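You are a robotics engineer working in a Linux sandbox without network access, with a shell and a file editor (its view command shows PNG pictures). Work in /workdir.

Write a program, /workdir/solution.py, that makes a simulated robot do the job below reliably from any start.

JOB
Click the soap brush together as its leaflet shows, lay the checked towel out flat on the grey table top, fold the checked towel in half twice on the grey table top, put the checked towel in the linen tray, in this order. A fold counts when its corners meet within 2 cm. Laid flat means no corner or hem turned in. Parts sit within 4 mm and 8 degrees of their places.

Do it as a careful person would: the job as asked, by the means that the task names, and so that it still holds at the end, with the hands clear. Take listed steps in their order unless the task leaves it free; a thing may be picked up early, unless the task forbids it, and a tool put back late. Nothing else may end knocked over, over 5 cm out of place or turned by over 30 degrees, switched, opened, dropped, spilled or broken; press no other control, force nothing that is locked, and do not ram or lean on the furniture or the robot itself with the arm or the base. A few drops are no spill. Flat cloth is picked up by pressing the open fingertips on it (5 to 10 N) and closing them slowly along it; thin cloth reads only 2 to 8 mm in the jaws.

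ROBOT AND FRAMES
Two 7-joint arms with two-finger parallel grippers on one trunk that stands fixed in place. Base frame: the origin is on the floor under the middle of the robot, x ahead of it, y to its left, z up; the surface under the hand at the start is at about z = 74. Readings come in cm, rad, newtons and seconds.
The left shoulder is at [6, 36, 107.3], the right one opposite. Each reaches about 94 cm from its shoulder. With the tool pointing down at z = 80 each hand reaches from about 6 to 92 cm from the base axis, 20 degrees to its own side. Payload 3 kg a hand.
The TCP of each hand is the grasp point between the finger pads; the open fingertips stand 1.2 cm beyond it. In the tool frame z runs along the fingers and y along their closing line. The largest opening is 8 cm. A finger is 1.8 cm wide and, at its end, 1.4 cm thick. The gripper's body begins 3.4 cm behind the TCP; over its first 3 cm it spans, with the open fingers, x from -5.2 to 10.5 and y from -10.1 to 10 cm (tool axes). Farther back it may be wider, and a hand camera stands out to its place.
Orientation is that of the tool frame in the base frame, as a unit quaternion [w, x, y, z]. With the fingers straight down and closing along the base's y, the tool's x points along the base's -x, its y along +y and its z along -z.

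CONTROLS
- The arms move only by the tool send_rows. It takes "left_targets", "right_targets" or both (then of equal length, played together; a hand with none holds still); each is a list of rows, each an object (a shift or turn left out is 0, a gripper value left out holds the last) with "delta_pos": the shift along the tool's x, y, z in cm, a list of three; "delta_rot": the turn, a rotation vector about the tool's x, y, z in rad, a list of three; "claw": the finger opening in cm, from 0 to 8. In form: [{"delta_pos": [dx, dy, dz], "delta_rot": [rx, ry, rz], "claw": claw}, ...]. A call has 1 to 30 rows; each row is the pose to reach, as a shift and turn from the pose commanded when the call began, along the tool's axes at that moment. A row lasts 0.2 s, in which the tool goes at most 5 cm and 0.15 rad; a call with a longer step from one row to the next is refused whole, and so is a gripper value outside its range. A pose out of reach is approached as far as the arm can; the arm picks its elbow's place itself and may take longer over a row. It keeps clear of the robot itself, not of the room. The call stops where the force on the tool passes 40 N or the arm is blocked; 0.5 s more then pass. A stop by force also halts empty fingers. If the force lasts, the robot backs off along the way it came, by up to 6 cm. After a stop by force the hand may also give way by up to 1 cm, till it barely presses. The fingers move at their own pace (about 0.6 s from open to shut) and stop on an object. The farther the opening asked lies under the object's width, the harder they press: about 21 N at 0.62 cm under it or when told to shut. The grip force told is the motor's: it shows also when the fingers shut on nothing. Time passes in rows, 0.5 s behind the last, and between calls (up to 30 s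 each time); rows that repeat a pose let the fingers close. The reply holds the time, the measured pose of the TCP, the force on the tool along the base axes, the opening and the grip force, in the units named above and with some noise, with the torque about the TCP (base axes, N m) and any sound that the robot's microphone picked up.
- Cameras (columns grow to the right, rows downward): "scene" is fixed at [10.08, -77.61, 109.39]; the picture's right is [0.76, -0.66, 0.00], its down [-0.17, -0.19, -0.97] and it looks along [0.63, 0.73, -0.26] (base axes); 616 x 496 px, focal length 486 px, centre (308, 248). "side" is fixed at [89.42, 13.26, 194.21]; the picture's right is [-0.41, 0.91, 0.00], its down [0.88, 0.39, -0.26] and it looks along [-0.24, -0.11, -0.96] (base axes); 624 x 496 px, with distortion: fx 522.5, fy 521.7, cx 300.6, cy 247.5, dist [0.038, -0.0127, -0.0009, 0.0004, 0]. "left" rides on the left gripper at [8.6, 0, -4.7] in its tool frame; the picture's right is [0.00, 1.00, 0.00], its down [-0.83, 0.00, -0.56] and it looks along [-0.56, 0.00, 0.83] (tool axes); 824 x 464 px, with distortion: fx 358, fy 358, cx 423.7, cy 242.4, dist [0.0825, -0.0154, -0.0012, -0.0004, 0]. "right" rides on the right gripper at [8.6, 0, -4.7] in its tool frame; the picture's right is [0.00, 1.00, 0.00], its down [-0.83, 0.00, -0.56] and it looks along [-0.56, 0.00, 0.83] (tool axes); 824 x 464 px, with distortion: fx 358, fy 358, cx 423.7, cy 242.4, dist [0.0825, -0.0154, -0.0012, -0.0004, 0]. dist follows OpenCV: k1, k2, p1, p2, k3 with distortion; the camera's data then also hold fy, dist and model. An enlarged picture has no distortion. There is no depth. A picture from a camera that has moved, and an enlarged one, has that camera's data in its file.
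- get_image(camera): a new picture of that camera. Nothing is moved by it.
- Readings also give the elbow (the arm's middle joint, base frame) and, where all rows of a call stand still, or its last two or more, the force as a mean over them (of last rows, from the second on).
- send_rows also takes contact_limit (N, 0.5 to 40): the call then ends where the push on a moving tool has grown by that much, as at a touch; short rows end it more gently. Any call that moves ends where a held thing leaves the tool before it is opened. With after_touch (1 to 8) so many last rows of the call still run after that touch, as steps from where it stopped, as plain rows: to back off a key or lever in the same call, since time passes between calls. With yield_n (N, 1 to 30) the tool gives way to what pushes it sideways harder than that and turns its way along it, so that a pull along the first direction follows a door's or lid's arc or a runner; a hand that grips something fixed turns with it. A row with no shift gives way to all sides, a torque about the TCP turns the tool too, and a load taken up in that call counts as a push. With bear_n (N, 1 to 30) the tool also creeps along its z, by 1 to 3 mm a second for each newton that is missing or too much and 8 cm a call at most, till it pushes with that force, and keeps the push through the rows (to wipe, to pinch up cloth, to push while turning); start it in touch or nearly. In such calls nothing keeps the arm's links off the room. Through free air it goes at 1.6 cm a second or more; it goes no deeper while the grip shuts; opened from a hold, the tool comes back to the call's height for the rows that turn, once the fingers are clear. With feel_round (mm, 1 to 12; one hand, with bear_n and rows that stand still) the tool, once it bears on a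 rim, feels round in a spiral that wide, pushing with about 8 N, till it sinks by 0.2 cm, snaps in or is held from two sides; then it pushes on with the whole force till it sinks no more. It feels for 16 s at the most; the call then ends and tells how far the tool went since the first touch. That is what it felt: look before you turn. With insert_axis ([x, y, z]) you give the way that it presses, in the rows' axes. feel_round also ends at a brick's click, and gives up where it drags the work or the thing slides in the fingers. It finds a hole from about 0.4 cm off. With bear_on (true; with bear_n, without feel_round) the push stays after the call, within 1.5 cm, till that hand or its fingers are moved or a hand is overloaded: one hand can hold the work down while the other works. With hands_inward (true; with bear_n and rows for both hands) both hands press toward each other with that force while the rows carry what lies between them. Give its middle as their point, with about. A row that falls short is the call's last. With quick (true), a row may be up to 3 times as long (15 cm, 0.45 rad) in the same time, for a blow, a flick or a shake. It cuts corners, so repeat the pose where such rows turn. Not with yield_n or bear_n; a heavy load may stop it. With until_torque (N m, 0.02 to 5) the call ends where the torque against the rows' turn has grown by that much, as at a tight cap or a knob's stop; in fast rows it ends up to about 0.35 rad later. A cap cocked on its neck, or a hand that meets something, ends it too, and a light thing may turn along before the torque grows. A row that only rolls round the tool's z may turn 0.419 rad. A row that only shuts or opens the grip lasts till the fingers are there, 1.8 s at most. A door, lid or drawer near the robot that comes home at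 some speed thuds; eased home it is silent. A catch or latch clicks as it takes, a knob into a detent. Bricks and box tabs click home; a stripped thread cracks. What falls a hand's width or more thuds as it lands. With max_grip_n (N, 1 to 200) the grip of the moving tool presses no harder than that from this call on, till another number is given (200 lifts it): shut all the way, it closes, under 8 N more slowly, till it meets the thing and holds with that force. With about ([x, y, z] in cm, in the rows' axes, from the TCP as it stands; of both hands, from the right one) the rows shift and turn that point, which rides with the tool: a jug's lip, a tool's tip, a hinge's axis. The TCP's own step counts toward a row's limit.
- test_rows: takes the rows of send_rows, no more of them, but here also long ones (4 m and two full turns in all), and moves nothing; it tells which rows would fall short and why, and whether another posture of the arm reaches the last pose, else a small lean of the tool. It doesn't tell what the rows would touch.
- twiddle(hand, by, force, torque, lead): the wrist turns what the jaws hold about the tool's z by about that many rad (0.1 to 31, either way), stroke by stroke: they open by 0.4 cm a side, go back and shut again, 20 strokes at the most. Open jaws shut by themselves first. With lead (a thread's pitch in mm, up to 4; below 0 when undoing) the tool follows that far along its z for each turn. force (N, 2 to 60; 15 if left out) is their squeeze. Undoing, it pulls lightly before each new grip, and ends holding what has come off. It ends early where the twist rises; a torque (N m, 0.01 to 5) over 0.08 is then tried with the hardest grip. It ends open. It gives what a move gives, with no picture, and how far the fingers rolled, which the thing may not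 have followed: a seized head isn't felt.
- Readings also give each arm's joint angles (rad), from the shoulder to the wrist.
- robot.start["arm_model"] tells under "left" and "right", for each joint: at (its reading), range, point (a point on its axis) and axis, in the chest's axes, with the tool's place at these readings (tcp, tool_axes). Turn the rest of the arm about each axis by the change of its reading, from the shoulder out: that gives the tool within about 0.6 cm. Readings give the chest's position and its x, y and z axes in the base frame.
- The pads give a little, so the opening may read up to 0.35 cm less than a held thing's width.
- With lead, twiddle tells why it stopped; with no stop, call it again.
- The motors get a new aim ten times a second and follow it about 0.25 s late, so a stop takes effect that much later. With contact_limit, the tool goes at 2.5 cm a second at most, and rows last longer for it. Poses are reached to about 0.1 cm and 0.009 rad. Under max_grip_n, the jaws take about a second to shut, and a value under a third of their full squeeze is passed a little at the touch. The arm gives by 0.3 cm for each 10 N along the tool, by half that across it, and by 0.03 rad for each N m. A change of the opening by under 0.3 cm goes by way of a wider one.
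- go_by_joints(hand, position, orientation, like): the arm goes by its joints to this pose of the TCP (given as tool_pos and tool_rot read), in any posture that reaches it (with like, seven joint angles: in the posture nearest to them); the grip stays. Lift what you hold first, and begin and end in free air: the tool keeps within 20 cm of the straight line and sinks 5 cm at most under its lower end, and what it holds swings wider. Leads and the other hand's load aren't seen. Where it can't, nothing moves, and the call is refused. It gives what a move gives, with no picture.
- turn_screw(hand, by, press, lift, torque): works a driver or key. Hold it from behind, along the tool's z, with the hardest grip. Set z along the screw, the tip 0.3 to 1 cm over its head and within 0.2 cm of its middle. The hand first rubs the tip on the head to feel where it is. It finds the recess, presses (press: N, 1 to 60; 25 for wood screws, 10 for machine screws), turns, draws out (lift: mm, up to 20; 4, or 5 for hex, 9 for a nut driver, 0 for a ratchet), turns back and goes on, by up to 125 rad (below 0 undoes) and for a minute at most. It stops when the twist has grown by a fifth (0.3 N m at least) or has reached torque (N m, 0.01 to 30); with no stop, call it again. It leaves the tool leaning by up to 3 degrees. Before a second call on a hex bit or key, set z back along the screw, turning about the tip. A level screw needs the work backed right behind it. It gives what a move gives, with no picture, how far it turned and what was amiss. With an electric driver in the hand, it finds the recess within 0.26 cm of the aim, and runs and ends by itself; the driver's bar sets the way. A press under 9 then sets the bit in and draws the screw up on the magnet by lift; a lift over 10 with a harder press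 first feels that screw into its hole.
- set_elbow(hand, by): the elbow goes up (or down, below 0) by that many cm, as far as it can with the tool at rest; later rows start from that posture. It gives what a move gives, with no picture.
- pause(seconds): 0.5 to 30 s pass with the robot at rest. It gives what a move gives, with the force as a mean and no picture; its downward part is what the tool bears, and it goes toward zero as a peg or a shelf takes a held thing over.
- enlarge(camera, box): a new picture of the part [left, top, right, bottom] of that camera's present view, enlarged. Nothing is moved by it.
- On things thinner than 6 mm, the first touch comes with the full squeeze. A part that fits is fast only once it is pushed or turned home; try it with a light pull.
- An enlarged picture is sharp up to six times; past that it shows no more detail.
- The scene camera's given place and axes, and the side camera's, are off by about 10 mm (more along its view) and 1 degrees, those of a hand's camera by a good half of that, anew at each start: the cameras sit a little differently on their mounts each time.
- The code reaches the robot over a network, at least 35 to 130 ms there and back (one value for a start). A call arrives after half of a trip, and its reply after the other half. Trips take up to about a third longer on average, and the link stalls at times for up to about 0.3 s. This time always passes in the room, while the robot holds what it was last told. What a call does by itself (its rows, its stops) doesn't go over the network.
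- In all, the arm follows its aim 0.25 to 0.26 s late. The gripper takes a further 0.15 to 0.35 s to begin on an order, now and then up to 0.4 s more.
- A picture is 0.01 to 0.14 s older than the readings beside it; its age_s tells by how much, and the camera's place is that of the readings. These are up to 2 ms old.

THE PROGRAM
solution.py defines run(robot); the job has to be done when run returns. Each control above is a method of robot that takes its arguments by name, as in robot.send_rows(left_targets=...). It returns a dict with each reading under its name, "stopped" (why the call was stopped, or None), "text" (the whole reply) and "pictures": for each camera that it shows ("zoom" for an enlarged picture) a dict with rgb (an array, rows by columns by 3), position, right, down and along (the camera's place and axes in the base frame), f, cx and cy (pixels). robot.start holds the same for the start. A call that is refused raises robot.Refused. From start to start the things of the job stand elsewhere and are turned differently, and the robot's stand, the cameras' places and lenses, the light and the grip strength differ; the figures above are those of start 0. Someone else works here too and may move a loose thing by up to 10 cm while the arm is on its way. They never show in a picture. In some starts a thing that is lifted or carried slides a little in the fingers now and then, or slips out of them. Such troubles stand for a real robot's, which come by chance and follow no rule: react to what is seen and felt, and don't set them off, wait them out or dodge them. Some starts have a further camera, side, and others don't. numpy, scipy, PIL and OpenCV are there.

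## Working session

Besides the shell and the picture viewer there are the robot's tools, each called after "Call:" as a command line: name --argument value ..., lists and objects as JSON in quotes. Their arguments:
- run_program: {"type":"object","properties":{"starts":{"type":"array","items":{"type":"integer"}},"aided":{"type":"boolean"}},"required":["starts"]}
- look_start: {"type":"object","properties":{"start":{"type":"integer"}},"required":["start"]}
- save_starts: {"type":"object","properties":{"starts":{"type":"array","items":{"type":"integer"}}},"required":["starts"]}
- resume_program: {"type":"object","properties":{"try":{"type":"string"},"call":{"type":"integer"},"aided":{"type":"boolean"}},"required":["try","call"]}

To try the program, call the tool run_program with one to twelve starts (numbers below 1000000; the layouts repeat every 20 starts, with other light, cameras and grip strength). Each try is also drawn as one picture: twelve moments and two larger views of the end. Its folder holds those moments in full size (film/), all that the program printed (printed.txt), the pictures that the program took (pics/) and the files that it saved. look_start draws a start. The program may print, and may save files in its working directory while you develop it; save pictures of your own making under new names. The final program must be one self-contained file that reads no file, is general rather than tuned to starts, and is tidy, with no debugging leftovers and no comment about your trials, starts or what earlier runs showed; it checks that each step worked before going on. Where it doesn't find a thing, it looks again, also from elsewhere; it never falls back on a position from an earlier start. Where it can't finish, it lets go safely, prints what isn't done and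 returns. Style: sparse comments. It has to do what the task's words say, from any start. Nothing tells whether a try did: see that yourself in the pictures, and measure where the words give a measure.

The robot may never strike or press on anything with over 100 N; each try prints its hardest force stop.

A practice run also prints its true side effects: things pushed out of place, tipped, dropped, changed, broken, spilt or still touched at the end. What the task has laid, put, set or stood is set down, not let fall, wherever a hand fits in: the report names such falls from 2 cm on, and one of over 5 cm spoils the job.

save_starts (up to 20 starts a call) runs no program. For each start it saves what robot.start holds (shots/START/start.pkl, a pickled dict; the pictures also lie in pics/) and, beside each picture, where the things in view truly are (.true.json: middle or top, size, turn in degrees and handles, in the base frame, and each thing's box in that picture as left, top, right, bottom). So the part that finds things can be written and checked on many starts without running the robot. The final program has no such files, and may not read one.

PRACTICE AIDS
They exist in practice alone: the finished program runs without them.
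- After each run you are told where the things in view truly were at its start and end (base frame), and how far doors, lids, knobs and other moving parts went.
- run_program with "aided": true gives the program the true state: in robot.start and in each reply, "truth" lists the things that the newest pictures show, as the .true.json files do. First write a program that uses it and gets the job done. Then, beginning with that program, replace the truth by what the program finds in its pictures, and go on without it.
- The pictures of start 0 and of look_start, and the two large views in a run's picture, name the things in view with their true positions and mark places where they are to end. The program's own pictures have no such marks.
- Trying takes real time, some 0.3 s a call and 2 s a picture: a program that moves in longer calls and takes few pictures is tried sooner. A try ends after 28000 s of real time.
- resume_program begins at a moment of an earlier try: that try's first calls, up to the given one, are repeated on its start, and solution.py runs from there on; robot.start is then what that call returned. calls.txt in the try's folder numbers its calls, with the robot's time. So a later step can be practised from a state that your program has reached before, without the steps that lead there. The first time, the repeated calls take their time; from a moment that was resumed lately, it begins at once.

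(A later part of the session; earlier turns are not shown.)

View /workdir/v/a.jpg

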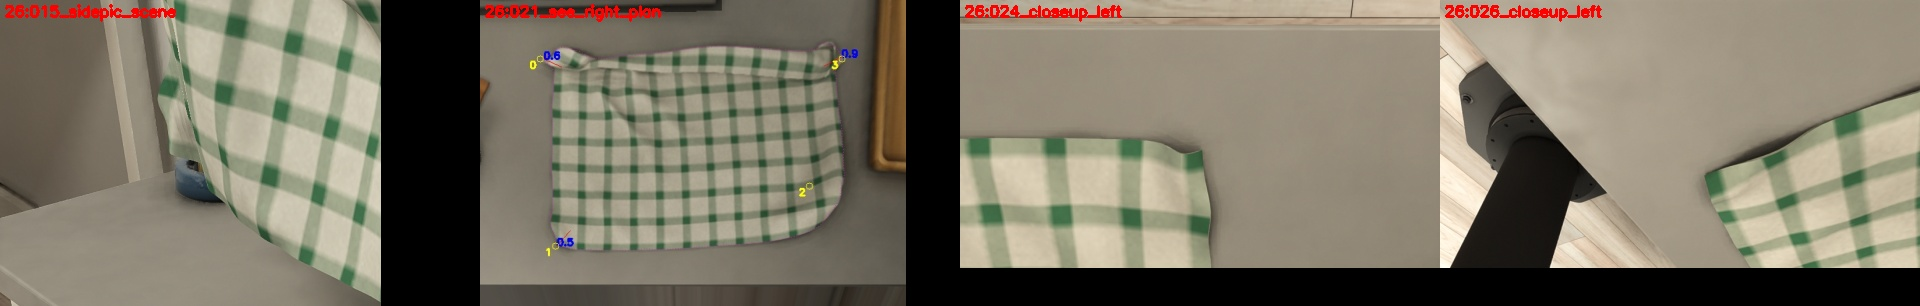

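```bash
cd /workdir && ls && wc -l src/*.py && cat src/g_towel.py
```

```text
__pycache__
brief.sh
cache
cyc.sh
dev.py
ed.py
exp.py
full.py
lay.py
mont.py
pics
pics.sh
pl.sh
runs
shots
show.sh
solution.py
src
start0
summ.py
t1.py
t2.py
t3.py
t4.py
t5.py
t6.py
tw.sh
v
  213 src/a_base.py
  228 src/b_cam.py
   55 src/c_site.py
  164 src/d_find.py
  109 src/e_cloth.py
  308 src/f_brush.py
  331 src/g_towel.py
 1408 total


class Towel:
    """Lays the towel out, folds it and puts it in the tray."""

    def __init__(self, arms, eyes, site):
        self.arms, self.eyes, self.site = arms, eyes, site
        self.twist = {}
        self.relays = self.misses = 0
        self.choose_room()

    def choose_room(self):
        """Finds where the flat towel has most room, not far from the tray and the table's front edge."""
        site = self.site
        share = np.linspace(-0.5, 0.5, 13)
        rim = np.vstack([lattice((-0.5, 0.5), share, (0,)), lattice(share, (-0.5, 0.5), (0,))]) * [SHORT, LONG, 0]
        places = lattice(site.front + SHORT / 2 + np.arange(1, 2.6, 0.5),
                         site.tray[0][1] + TRAY_HALF[1] + LONG / 2 + np.arange(0, 8, 0.5), (TABLE,))
        best = -math.inf
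        for angle in np.linspace(-0.08, 0.08, 9):
            points = places[:, None] + rim @ turn([0, 0, angle]).T
            margins = np.minimum(site.gaps(points), points[..., 0] - site.front)
            elbow_room = site.gaps(points + 6 * UP, but=("tray",))
            score = -(np.exp(-margins) + np.exp(-elbow_room / 3)).sum(1) - 0.2 * places[:, :2].sum(1) - 100 * angle ** 2
            if score.max() > best:
                best, self.room, self.angle = score.max(), places[score.argmax(), :2], angle

    def spot(self, ahead, left):
        """A place given from the middle of the room chosen for the towel."""
        return self.room + frame(self.angle) @ [ahead, left]

    def see(self, hand, middle, half, z=0.15):
        z += TABLE
        view = self.eyes.look(hand, at(middle, z) + lattice((-half[0], half[0]), (-half[1], half[1]), (0,)))
        plan = Plan(self.site.screen(view), middle, half, z)
        plan.seen &= self.site.on_table(plan.xy)
        return Cloth(plan)

    def lookout(self, hand, middle, distance=46):
        return self.eyes.pose_for(hand, at(middle, TABLE), distance)

    def aside(self, hand):
        return np.array([38, SIDE[hand] * max(46, SIDE[hand] * self.room[1] + 46), TABLE + 36]), down()

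    def stand_over(self, middle):
        """Brings the empty right hand to look down on a place, and the left one out of its way."""
        arms, poses = self.arms, {"left": self.aside("left"), "right": self.lookout("right", middle, 48)}
        arms.move(self.rise([h for h in HANDS if arms.pos(h)[2] < TABLE + 14], 12), poses)
        for hand in HANDS:
            arms.unwind(hand, *poses[hand])
        arms.grip(["right"], 8)

    def find(self, expected):
        """Looks down on the towel with empty hands, first where it is expected."""
        for middle in (expected, self.room, self.site.tray[0], self.spot(0, 22), self.spot(-8, -15)):
            for _ in range(2):
                self.stand_over(middle)
                cloth = self.see("right", middle, (23, 32), self.floor(middle) + 0.2)
                if cloth.area < 60 or dist(cloth.middle, middle) < (5 if cloth.area > 600 else 12):
                    break
                middle = cloth.middle
            if cloth.area > 60:
                return cloth
        raise Failed("the towel shows nowhere on the table")

    def floor(self, place):
        middle, angle = self.site.tray
        return TRAY_FLOOR * (np.abs((place - middle) @ frame(angle)) < TRAY_HALF - 5).all()

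    def rise(self, hands, by):
        return {h: self.arms.leaned(h, self.arms.pos(h) + by * UP, self.arms.rot(h), 0.8) for h in hands}

    def holding(self, hand, place, height, inward, but=()):
        """The pose in which a hand holds its pinch so that the cloth leaves it at the given bearing."""
        for extra in np.arange(0, 20, 0.5):
            point = at(place, TABLE + height + extra)
            rotation = self.arms.leaned(hand, point + TIP * UP, down(inward + self.twist[hand]), 1.2)[1]
            position = point - TIP * rotation[:, 2]
            if self.site.room_for(position, rotation, 4, but) > 0.5:
                break
        return position, rotation

    def carry(self, *legs, **options):
        stopped = self.arms.move(*legs, **options)
        if any(self.arms.width(h) < EMPTY for h in self.twist) or (stopped and "contact_limit" not in options):
            raise Lost(stopped or "the towel slipped out")
        return stopped

    def stance(self, hand, place, inward, along, opening, swing=0.0):
        """The best pose for a pinch that closes along or across the inward bearing, and its yaw from that."""
        options, floor = [], self.floor(place)
        for twist in (-math.pi / 2, math.pi / 2) if along else (0, math.pi):
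            wrist = [abs(self.arms.wrist(hand, place, inward + twist + s)) for s in (0, swing)]
            for pitch in np.arange(-0.8, 0.81, 0.05) if wrist[0] < WRIST_PLAY else ():
                rotation = down(inward + twist, pitch)
                position = at(place, TABLE + floor + 0.9 * abs(math.sin(pitch))) - TIP * rotation[:, 2]
                if self.arms.slack(hand, position + 2 * UP, rotation) > 0.8:
                    room = self.site.room_for(position, rotation, opening, ("tray",) if floor else ())
                    if room > 0.3:
                        cost = 3 * abs(pitch) + 0.05 * sum(w ** 3 for w in wrist) + max(0, 1.2 - room)
                        options.append((cost, position, rotation, twist))
        return min(options, key=lambda o: o[0])[1:] + (opening,) if options else None

    def corner_stance(self, hand, corner, later, misses=0):
        """A pinch at a corner, the smallest in reach that has not missed yet; later is the cloth's bearing to come."""
        inward = bearing(corner.inward)
        stances = (self.stance(hand, corner.place + depth * corner.inward, inward, along, opening, later - inward)
                   for along, depth, opening in NIPS[misses % len(NIPS):] + NIPS)
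        return next(filter(None, stances), None)

    def pinch(self, stances, layers=1, clear=1.6, ease=0.0):
        """Presses the open fingertips on the cloth and shuts them; they may first ease toward the other hand."""
        arms, press = self.arms, 6 if layers == 1 else 10
        if not all(stances.values()) or dist(*(stances[h][0] if h in stances else arms.pos(h) for h in HANDS)) < 24:
            raise Lost("no room for the hand")
        openings = {h: s[3] for h, s in stances.items()}
        self.carry({h: arms.leaned(h, s[0] + 12 * UP, s[1], 0.8) for h, s in stances.items()},
                   {h: arms.leaned(h, s[0] + clear * UP, s[1], 0.3) for h, s in stances.items()}, claw=openings)
        arms.move({h: (s[0] + 0.5 * UP, s[1]) for h, s in stances.items()}, contact_limit=4)
        if any(dist(arms.pos(h), s[0]) > max(2.2, clear / 2) for h, s in stances.items()):
            raise Lost("the hand did not get down to the towel")
        arms.grip(stances, None, None, None, bear_n=press)
        toward = {h: unit((arms.pos(OTHER[h]) - arms.pos(h)) * [1, 1, 0]) * ease for h in stances}
        shares = [(0.5, 1), (1, 1)] * (ease > 0) + [(1, 1), (1, 0), (1, 0)]
        for _ in range(min(layers, 3)):
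            arms.send({h: [(arms.pos(h) + k * toward[h], arms.rot(h), w * openings[h]) for k, w in shares] for h in stances},
                      bear_n=press, max_grip_n=15)
            DEBUG_PRINT("shut", *(arms.width(h) for h in stances)) if layers > 1 else 0
            if all(arms.width(h) > PLY * (layers - 0.5) for h in stances):
                break
        arms.move(self.rise(stances, 0.8), claw=dict.fromkeys(stances, 0), hold=2, max_grip_n=16)
        DEBUG_PRINT("pinched", *(f"{h[0]} {arms.width(h)}/{arms.last[h + '_grip_force']:.0f}" for h in stances))
        if any(arms.width(h) < PLY * (layers - 0.5) for h in stances):
            self.release(stances)
            raise Missed("the pinch came up short")
        self.twist.update({h: s[2] for h, s in stances.items()})

    def release(self, hands, opening=4.0):
        self.arms.grip(hands, opening)
        for hand in hands:
            self.twist.pop(hand, None)

    def let_go(self):
        """Sets down whatever is still held, within the towel's room."""
        arms = self.arms
        held = [h for h in self.twist if arms.width(h) > EMPTY and arms.pos(h)[2] > TABLE + 5]
        if held:
            high = max(arms.pos(h)[2] for h in held) - TABLE
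            free = [h for h in HANDS if h not in held]
            over, low = ({h: self.holding(h, self.spot(-2, SIDE[h] * (13 if len(held) == 2 else 6)), z,
                                          -SIDE[h] * math.pi / 2) for h in held} for z in (max(high, 20), 3))
            arms.move(self.rise(free, 10), {h: self.aside(h) for h in free}, over, low)
        self.release(HANDS, 5.0)

    def hang_length(self, hand):
        """How far the towel hangs below a hand, seen from the side by the other."""
        view = self.site.screen(self.eyes.look(OTHER[hand]))
        top = self.arms.pos(hand) + TIP * self.arms.rot(hand)[:, 2]
        across = unit(np.cross(top - view.eye, UP))
        drop, aside = np.mgrid[15:60:0.15, -15:15:0.15]
        uv = view.pixels(top - drop[..., None] * UP + aside[..., None] * across).astype(np.float32)
        seen = cv2.remap(view.clear, uv, None, cv2.INTER_NEAREST) > 0
        _, green, warm = tones(cv2.remap(view.rgb, uv, None, cv2.INTER_LINEAR))
        stripes = opened(seen & (green - np.percentile(green[seen], 25) > 0.05)
                         & (warm - np.median(warm[seen]) < 0.2), 1)
        pieces = blobs(closed(stripes, 12), 800)
        return drop[pieces[0]].max() + 1.0 if pieces else 25.0

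    def take_corner(self, hand, middle, half, cost, later, ease=0.0):
        """Looks down on a place and pinches the corner of least cost, while the other hand holds on."""
        for misses in range(3):
            self.carry(self.rise([hand], 10 * (self.arms.pos(hand)[2] < TABLE + 14)),
                       {hand: self.lookout(hand, middle + [0, 6 * SIDE[hand]], 41)})
            corner = min(self.see(hand, middle, half).corners(), key=cost, default=None)
            DEBUG_PRINT("corner", corner and (corner.place - self.room).round(), corner and corner.flaw)
            if corner is None:
                break
            with contextlib.suppress(Missed):
                return self.pinch({hand: self.corner_stance(hand, corner, later, misses)}, ease=ease)
        raise Lost("no corner could be taken")

    def trail(self, hand):
        """Lets the towel hang, draws its lowest corner out on the table and takes that with the other hand."""
        side, other = SIDE[hand], OTHER[hand]
        start, inward = self.spot(-2, -15 * side), -side * math.pi / 2
        watch = self.arms.leaned(other, at((52, start[1] - 36 * side), TABLE + 30), down(1.45 * side, 0.75))
        self.carry(self.rise(HANDS, 15), {hand: self.holding(hand, start, 58, inward), other: watch}, claw={other: 8}, hold=2)
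        length = self.hang_length(hand)
        DEBUG_PRINT("hang", hand[0], length)
        path = [(0, length + 1), (9, length - 4), (24, length - 16), (38, max(length - 27, 4))]
        legs = [{hand: self.holding(hand, self.spot(-2, side * (run - 15)), height, inward)} for run, height in path]
        self.carry(*legs, speed=18)
        self.take_corner(other, self.spot(-2, -6 * side), (17, 22), lambda c: side * c.place[1] + 4 * c.flaw, -inward)
        return length

    def span(self):
        return dist(*(self.arms.pos(h) + TIP * self.arms.rot(h)[:, 2] for h in HANDS))

    def stretch(self, most):
        """Draws the hands apart until the cloth between them is taut; returns their distance."""
        arms = self.arms
        step = unit(arms.pos("left") - arms.pos("right")) * (most - self.span()) / 2
        self.carry({h: arms.leaned(h, arms.pos(h) + SIDE[h] * step, arms.rot(h), 0.5) for h in HANDS}, contact_limit=2.0)
        DEBUG_PRINT("span", self.span())
        return self.span()

    def both(self, ahead, span, height, slant=0.0, left=0.0):
        """Poses for both hands abreast; the slant turns their pinches toward cloth that lies ahead."""
        return {h: self.holding(h, self.spot(ahead, left + SIDE[h] * span / 2), height,
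                                self.angle - SIDE[h] * (math.pi / 2 - slant)) for h in HANDS}

    def open_diagonal(self, span):
        """With opposite corners in hand, draws the other two out on the table; the right hand takes one of them."""
        self.carry(*(self.both(ahead, span, height) for ahead, height in ((15, 33), (13, 28), (7, 24))), speed=10)
        self.carry(self.both(-13, span, 5), speed=16)
        self.release(["right"])
        self.take_corner("right", self.room, (20, 28), lambda c: dist(c.place, self.spot(10, -11)) + 6 * c.flaw,
                         0.75 * math.pi, ease=1.6)

    def lay(self, way):
        """Lifts the towel by two neighbouring corners and lays it out, moving ahead (1) or back (-1)."""
        slant, span = -way * math.pi / 4, np.clip(self.span() - 2, 26, 39)
        self.carry(self.rise(HANDS, 8), self.both(-way * 4, span, 40, slant), self.both(-way * 13, span, 40, slant))
        span = self.stretch(LONG + 1) - 0.8
        if span > LONG - 1:
            raise Lost("these are not neighbouring corners")
        path = [(-19, 34), (-16, 29), (-10, 25), (0, 15), (10, 6), (14.5, 1.5)]
        self.carry(*(self.both(way * ahead, span, height, slant) for ahead, height in path), speed=16)
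        self.release(HANDS, 5.0)

    def unravel(self, cloth):
        """From any heap, works its way to two neighbouring corners and lays the towel out."""
        options = ((h, self.corner_stance(h, c, -SIDE[h] * math.pi / 2, self.misses))
                   for c in sorted(cloth.corners(), key=lambda c: c.flaw)[self.misses // 2:] for h in HANDS[::-1])
        hand, stance = next((o for o in options if o[1]), ("right", self.stance("right", cloth.middle, 0, False, 6.0)))
        self.arms.go(OTHER[hand], self.aside(OTHER[hand]))
        self.pinch({hand: stance}, clear=4)
        for attempt in range(4):
            if self.trail(hand) > 52 - 2 * attempt or attempt == 3:
                break
            self.carry({hand: self.holding(hand, self.spot(-2, 20 * SIDE[hand]), 4, -SIDE[hand] * math.pi / 2),
                        OTHER[hand]: self.holding(OTHER[hand], self.spot(-2, -12 * SIDE[hand]), 6, SIDE[hand] * math.pi / 2)})
            self.release([hand])
            hand = OTHER[hand]
        self.carry(self.rise([OTHER[hand]], 8), self.both(9, 33, 38))
        span = self.stretch(57) - 1.0
        if span > LONG - 2:
            self.open_diagonal(span)
        self.lay(1)

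    def spread(self, cloth):
        """Lays the towel out anew, by the ends of a long hem if one lies open."""
        options = []
        for pair in itertools.permutations(cloth.corners(), 2):
            hem = pair[0].place - pair[1].place
            inside = (cloth.outline - pair[0].place) @ left_of(unit(hem))
            if 41 < np.linalg.norm(hem) < LONG + 2 and hem[1] > 33 and min(inside.max(), -inside.min()) < 4:
                stances = {h: self.corner_stance(h, c, bearing(c.inward), self.misses) for h, c in zip(HANDS, pair)}
                way = 1 if inside.mean() > 0 else -1
                if all(stances.values()):
                    options.append((sum(c.flaw for c in pair) + 0.3 * (LONG - np.linalg.norm(hem)) + 0.1 * way, stances, way))
        flaw, stances, way = min(options, key=lambda o: o[0], default=(math.inf, None, 0))
        DEBUG_PRINT("hems", [(round(o[0], 1), o[2]) for o in options])
        self.relays = self.relays + 1 if flaw < 3 and self.relays < 4 else 0
        if self.relays:
            self.pinch(stances, ease=1.6)
            self.lay(way)
        else:
            self.unravel(cloth)

    def fold_lengthwise(self, sheet):
        """Lifts the towel by the middle of its short hems, so that it hangs double, and lays it down."""
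        a, b, c, d = sheet.corners
        places = {"left": (a + b) / 2 - 2.2 * sheet.left, "right": (c + d) / 2 + 2.2 * sheet.left}
        self.pinch({h: self.stance(h, p - 0.45 * sheet.ahead, bearing(-SIDE[h] * sheet.left), False, 5.0)
                    for h, p in places.items()})
        span = self.span()
        path = [(-2, 17), (-14, 17), (-12, 14.5), (-6, 12), (2, 5), (5, 1.5)]
        self.carry(self.rise(HANDS, 12), *(self.both(ahead, span, height) for ahead, height in path), speed=15)
        self.release(HANDS)

    def fold_across(self, strip):
        """Lifts the doubled towel by its middle and lays it down with the crease toward the tray."""
        hand, inward = "right", self.angle + math.pi / 2
        place = strip.middle + 0.35 * strip.left - 0.5 * strip.ahead
        self.pinch({hand: self.stance(hand, place, bearing(strip.left), True, 8.0)}, layers=2, clear=2.2)
        path = [(2, 24), (14, 24), (12, 21), (5, 18), (-8, 6), (-12, 2)]
        self.carry(self.rise([hand], 18), *({hand: self.holding(hand, self.spot(-3, left), height, inward)}
                                            for left, height in path), speed=15)
        self.release([hand], 5.0)

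    def put_in_tray(self, pack):
        """Carries the folded towel by its crease and lays it into the tray, moving toward the robot."""
        hand, inward = "right", bearing(pack.left)
        place = pack.corners[2:].mean(0) + 3.0 * pack.left
        middle, angle = self.site.tray
        self.pinch({hand: self.stance(hand, place, inward, True, 4.6, angle - inward + 0.6)}, layers=4, clear=3)
        lift = [(place + 4 * pack.left, 6, inward), (place + 14 * pack.left, 18, inward),
                (place + 12 * pack.left, 26, inward), (middle + 13 * heading(angle), 26, angle)]
        self.carry(*({hand: self.holding(hand, *stop)} for stop in lift), speed=15, hold=3)
        path = [(13, 21.5), (10, 18), (-2.5, 6.5), (-7, 2.6)]
        self.carry(*({hand: self.holding(hand, middle + ahead * heading(angle), height, angle, ("tray",))}
                     for ahead, height in path), speed=12)
        self.release([hand], 7.0)

    def sight_tray(self):
        middle = self.site.tray[0]
        self.stand_over(middle)
        self.site.tray = find_tray([self.site.screen(self.eyes.look("right"))], middle, (34, 34)) or self.site.tray

    def stow(self):
        """Looks at the towel after every step, and does next what its shape calls for."""
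        stage, expected = -1, self.spot(0, -8)
        for _ in range(ROUNDS):
            cloth = self.find(expected)
            sheet = Sheet(cloth.outline)
            stage = next((k for k, shape in enumerate(SHAPES[:stage + 2]) if self.misses < 3 and sheet.fits(*shape)), -1)
            DEBUG_STAGE(stage, sheet, self)
            if stage == 2 and self.floor(sheet.middle):
                return
            try:
                if stage < 0:
                    self.spread(cloth)
                else:
                    (self.fold_lengthwise, self.fold_across, self.put_in_tray)[stage](sheet)
                self.misses, expected = 0, self.site.tray[0] if stage == 2 else self.room
            except Lost as e:
                DEBUG_PRINT("LOST", e)
                self.let_go()
                self.misses, expected = self.misses + 1, self.room
        raise Failed("the towel does not come to lie as it should")
```

```bash
cd /workdir && cat src/a_base.py src/e_cloth.py
```

```text
import contextlib
import functools
import itertools
import math

import cv2
import numpy as np
from scipy import ndimage, optimize
from scipy.spatial.transform import Rotation

HANDS = ("left", "right")
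OTHER = {"left": "right", "right": "left"}
SIDE = {"left": 1.0, "right": -1.0}
DOWN = np.diag([-1.0, 1.0, -1.0])
UP = np.array([0.0, 0.0, 1.0])
TABLE = 74.0
TIP = 1.2
ARM_LENGTH, WRIST_OFFSET, WRIST_BACK = 71.9, 8.8, 20.7
WRIST_PLAY = 2.7
EASY_POSTURE = [0.0, 0.2, 0.0, 1.8, 0.0, 1.6, 0.0]
CAMERA, CAMERA_AXIS = np.array([8.6, 0.0, -4.7]), np.array([-0.563, 0.0, 0.826])


class Failed(Exception):
    """A step could not be done."""


class Lost(Exception):
    """A thing is not where it was seen, or not held as planned; the step can be tried again."""


class Missed(Lost):
    """The fingers shut on nothing."""


def unit(v):
    v = np.asarray(v, float)
    return v / np.maximum(np.linalg.norm(v, axis=-1, keepdims=True), 1e-9)


def dist(a, b):
    return float(np.linalg.norm(np.asarray(a, float) - np.asarray(b, float)))


def at(xy, z):
    return np.array([xy[0], xy[1], z], float)


def heading(angle):
    return np.array([math.cos(angle), math.sin(angle)])


def bearing(v):
    return math.atan2(v[1], v[0])


def left_of(v):
    return np.array([-v[1], v[0]])


def frame(angle):
    """Columns: the direction at this bearing and the one to its left."""
    return np.column_stack([heading(angle), left_of(heading(angle))])


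def lattice(xs, ys, zs):
    return np.array(list(itertools.product(xs, ys, zs)), float)


def circle(radius, z, count=48):
    return np.array([at(radius * heading(a), z) for a in np.arange(count) * 2 * math.pi / count])


def resampled(path, run, steps):
    return np.column_stack([np.interp(steps, run, c) for c in path.T])


def lengths_along(path):
    return np.concatenate([[0], np.cumsum(np.linalg.norm(np.diff(path, axis=0), axis=1))])


def wrap(angle, period=2 * math.pi):
    return (angle + period / 2) % period - period / 2


def turn(vector):
    return Rotation.from_rotvec(np.asarray(vector, float)).as_matrix()


def rotvec(matrix):
    return Rotation.from_matrix(matrix).as_rotvec()


def down(yaw=0.0, pitch=0.0):
    """Fingers down, turned by yaw; a positive pitch swings the tips ahead."""
    return turn([0, 0, yaw]) @ turn([0, -pitch, 0]) @ DOWN


class Arms:
    """Moves both hands to poses given in the base frame."""

    def __init__(self, robot):
        self.robot = robot
        self.last = robot.start
        self.heard = ""
        chest = np.array(robot.start["chest position"], float)
        self.shoulder = {h: chest + robot.start["arm_model"][h]["point"][0] for h in HANDS}

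    def pos(self, hand):
        return np.array(self.last[hand + "_tool_pos"], float)

    def rot(self, hand):
        w, x, y, z = self.last[hand + "_tool_rot"]
        return Rotation.from_quat([x, y, z, w]).as_matrix()

    def pose(self, hand):
        return self.pos(hand), self.rot(hand)

    def width(self, hand):
        return float(self.last[hand + "_gripper_width"])

    def force(self, hand):
        return np.array(self.last.get(hand + "_mean force", self.last[hand + "_contact_force"]), float)

    def slack(self, hand, position, rotation):
        """How far the arm is from being stretched at this pose."""
        arm = np.asarray(position, float) - WRIST_BACK * rotation[:, 2] - self.shoulder[hand]
        along = arm @ rotation[:, 2]
        return ARM_LENGTH - math.hypot(along, math.sqrt(arm @ arm - along ** 2) - WRIST_OFFSET)

    def leaned(self, hand, position, rotation, spare=2.0):
        """The pose with the tool leaned outward just enough to reach it."""
        axis = unit(np.cross(np.asarray(position, float) - self.shoulder[hand], UP))
        for lean in np.arange(0, 1.1, 0.03):
            tilted = turn(lean * axis) @ rotation
            if self.slack(hand, position, tilted) > spare:
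                break
        return np.asarray(position, float), tilted

    def wrist(self, hand, position, yaw):
        """How far the last joint is from the middle of its range when the tool is turned to this yaw."""
        return wrap(yaw - bearing(position[:2] - self.shoulder[hand][:2]) + SIDE[hand] * math.pi / 4)

    def way(self, hand, start, end):
        """The poses from one to another, turning the way round that the wrist allows."""
        ends = []
        for position, rotation in (start, end):
            tilt = unit(np.cross(-UP, rotation[:, 2])) * math.acos(np.clip(-rotation[2, 2], -1, 1))
            yaw = bearing(-(turn(-tilt) @ rotation)[:, 0])
            ends.append(np.array([*position, *tilt, self.wrist(hand, position, yaw) - self.wrist(hand, position, 0)]))

        def pose(share):
            v = ends[0] + share * (ends[1] - ends[0])
            return v[:3], turn(v[3:6]) @ down(v[6])

        return pose

    def send(self, rows, **options):
        """Plays rows of (position, rotation, opening or None); returns why they stopped, if they did."""
        count = max(len(r) for r in rows.values())
        for first in range(0, count, 30):
            targets = {}
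            for hand, poses in rows.items():
                p0, r0 = self.pose(hand) if first == 0 else poses[first - 1][:2]
                targets[hand + "_targets"] = out = []
                for p, r, claw in poses[first:first + 30]:
                    out.append({"delta_pos": (r0.T @ (p - p0)).tolist(), "delta_rot": rotvec(r0.T @ r).tolist()})
                    if claw is not None:
                        out[-1]["claw"] = float(np.clip(claw, 0, 8))
            self.last = self.robot.send_rows(**targets, **options)
            self.heard += str(self.last.get("heard", ""))
            if self.last["stopped"]:
                return self.last["stopped"]
            if "bear_n" not in options and any(dist(r[:first + 30][-1][0], self.pos(h)) > 1.5 for h, r in rows.items()):
                return "the hand fell short of its aim"
        return None

    def move(self, *legs, speed=22.0, spin=0.7, claw=None, hold=0, **options):
        """Each leg maps hands to a position or to (position, rotation); the legs run one after another."""
        hands = [h for h in HANDS if any(h in leg for leg in legs)]
        now = {h: self.pose(h) for h in hands}
        rows = {h: [] for h in hands}
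        for leg in legs:
            goal = dict(now)
            for h, g in leg.items():
                goal[h] = (np.asarray(g[0], float), g[1]) if isinstance(g, tuple) else (np.asarray(g, float), now[h][1])
            ways = {h: self.way(h, now[h], goal[h]) for h in hands}
            seconds = 0.01
            for way in ways.values():
                for (p0, r0), (p1, r1) in itertools.pairwise(map(way, np.linspace(0, 1, 7))):
                    seconds = max(seconds, 6 * dist(p0, p1) / speed, 6 * np.linalg.norm(rotvec(r0.T @ r1)) / spin)
            steps = math.ceil(seconds / 0.2)
            for h in hands:
                rows[h] += [(*ways[h](k / steps), (claw or {}).get(h)) for k in range(1, steps + 1)]
            now = goal
        return self.send({h: r + [r[-1]] * hold for h, r in rows.items()}, **options)

    def go(self, hand, *stops, claw=None, **options):
        return self.move(*({hand: s} for s in stops), claw={hand: claw}, **options)

    def grip(self, hands, *openings, **options):
        return self.send({h: [(*self.pose(h), w) for w in openings] for h in hands}, **options)

    def unwind(self, hand, position, rotation):
        """Goes to a pose by the joints, if the arm fell short of it or is wound up at the shoulder."""
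        joints = self.last[hand + "_joint angles"]
        if max(abs(joints[0]), abs(joints[2])) > 1.3 or dist(self.pos(hand), position) > 3:
            with contextlib.suppress(self.robot.Refused):
                self.last = self.robot.go_by_joints(hand=hand, position=position.tolist(), like=EASY_POSTURE,
                                                    orientation=np.roll(Rotation.from_matrix(rotation).as_quat(), 1).tolist())

    def wait(self, seconds):
        self.last = self.robot.pause(seconds=seconds)


LONG, SHORT = 47.0, 33.0
# Flat, folded once and folded twice: the range of lengths, the range of widths and the least area.
SHAPES = (((44.8, 48.5), (31.7, 34.2), 0.978 * LONG * SHORT),
          ((45.0, 48.8), (15.0, 17.6), 0.48 * LONG * SHORT),
          ((21.5, 24.6), (15.5, 18.0), 0.23 * LONG * SHORT))
NIPS = ((False, 2.4, 4.5), (True, 3.1, 3.6), (False, 3.2, 6.0), (True, 4.5, 5.5))
PLY, EMPTY = 0.22, 0.07
ROUNDS = 8


class Corner:
    """A convex point of the towel's outline."""

    def __init__(self, place, inward, flaw):
        self.place, self.inward, self.flaw = place, inward, flaw


def cloth_layers(rgb, seen, cell):
    """The masks of the green stripes in a picture and of the whole checked cloth."""
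    light, green, warm = tones(rgb)
    if not seen.any():
        return seen, seen
    plain = seen & (np.abs(warm - np.median(warm[seen & (np.abs(warm) < 0.45)])) < 0.15)
    green = green - np.percentile(green[plain], 20)
    warm = warm - np.median(warm[plain])
    stripes = opened(seen & (green > 0.045) & (warm < 0.2) & (warm > -0.15 - 1.5 * green), 1)
    away = clearance(stripes) * cell
    table = plain & (away > 3.0)
    for _ in range(3):
        lift = light - spread_over(light, table, 3 / cell)
        table &= lift > -0.06
    even = np.hypot(*np.gradient(blur(light, 1.2))) < 0.016
    table = ndimage.binary_propagation(table & even, mask=even)
    white = plain & (away < 3.0) & (lift > 0.1) & ~table
    white &= light - spread_over(light, white, 2 / cell) > -1.2 * lift
    pieces = blobs(closed(stripes | opened(white, 1), 1.5 / cell))
    if not pieces:
        return stripes, np.zeros_like(seen)
    return stripes, ndimage.binary_fill_holes(max(pieces, key=lambda m: (m & stripes).sum()))


class Cloth:
    """The towel as it shows in a plan of the table."""

    def __init__(self, plan):
        self.plan = plan
        self.stripes, self.mask = cloth_layers(plan.rgb, plan.seen, plan.cell)
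        self.area = self.mask.sum() * plan.cell ** 2
        self.outline = np.zeros((0, 2))
        if self.area > 20:
            contours, _ = cv2.findContours(self.mask.astype(np.uint8), cv2.RETR_EXTERNAL, cv2.CHAIN_APPROX_NONE)
            ring = ndimage.gaussian_filter1d(plan.place(max(contours, key=len)[:, 0]), 1.5, axis=0, mode="wrap")
            run = lengths_along(ring)
            self.outline = resampled(ring, run, np.arange(0, run[-1], 0.1))
            self.middle = plan.xy[self.mask].mean(0)

    def corners(self):
        """The outline's points; the flaw tells how far each is from a square corner with straight sides."""
        ring = self.outline
        if len(ring) < 150:
            return []
        sides = {n: [np.arctan2(*(np.roll(ring, s * n, 0) - ring).T[::-1]) for s in (1, -1)] for n in (12, 25, 45)}
        angle = {n: (a - b) % (2 * math.pi) for n, (a, b) in sides.items()}
        hidden = self.plan.sample(clearance(~np.pad(self.plan.seen[1:-1, 1:-1], 1)), ring) * self.plan.cell < 1.0
        found = []
        for i in np.flatnonzero((angle[25] == ndimage.minimum_filter1d(angle[25], 35, mode="wrap"))
                                & (angle[25] < 2.5) & ~hidden):
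            bent = sum(abs(wrap(sides[12][k][i] - sides[45][k][i])) for k in (0, 1))
            found.append(Corner(ring[i], heading(sides[45][1][i] + angle[45][i] / 2),
                                abs(angle[25][i] - 1.65) + 0.7 * bent))
        return found


class Sheet:
    """The quadrilateral that fits an outline: corners near left, far left, far right, near right."""

    def __init__(self, outline):
        box = cv2.boxPoints(cv2.minAreaRect(outline.astype(np.float32))).astype(float)
        along = unit(max(box[1] - box[0], box[2] - box[1], key=np.linalg.norm))
        axes = frame(wrap(bearing(along) - math.pi / 2, math.pi))
        box = np.array([box[np.argmax(box @ axes @ signs)] for signs in ((-1, 1), (1, 1), (1, -1), (-1, -1))])
        self.corners = np.array([self.corner(outline, box[i], box[i - 1], box[i - 3]) for i in range(4)])
        a, b, c, d = self.corners
        self.middle = self.corners.mean(0)
        self.left = unit(a + b - c - d)
        self.ahead = -left_of(self.left)
        self.lengths, self.widths = np.array([dist(a, d), dist(b, c)]), np.array([dist(a, b), dist(d, c)])
        self.area = cv2.contourArea(outline.astype(np.float32))
        ring = self.corners.astype(np.float32)
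        self.ragged = max(abs(cv2.pointPolygonTest(ring, tuple(map(float, p)), True)) for p in outline[::3])
        self.blunt = max(np.linalg.norm(outline - p, axis=1).min() for p in self.corners)

    def fits(self, lengths, widths, area):
        """Whether it is a neat oblong of such a size."""
        return (all(lengths[0] < v < lengths[1] for v in self.lengths) and all(widths[0] < v < widths[1] for v in self.widths)
                and self.area > area and self.ragged < 1.5 and self.blunt < 1.15)

    @staticmethod
    def corner(outline, place, *neighbours):
        """Where the two edges that run into a corner of the bounding box meet."""
        axes = np.array([unit(n - place) for n in neighbours])
        local = (outline - place) @ axes.T
        inset = np.zeros(2)
        for k in (0, 1):
            edge = local[(local[:, 1 - k] > 2.5) & (local[:, 1 - k] < 8) & (local[:, k] < 2.5), k]
            inset[k] = np.median(edge) if len(edge) else 0.0
        return place + inset @ axes
```

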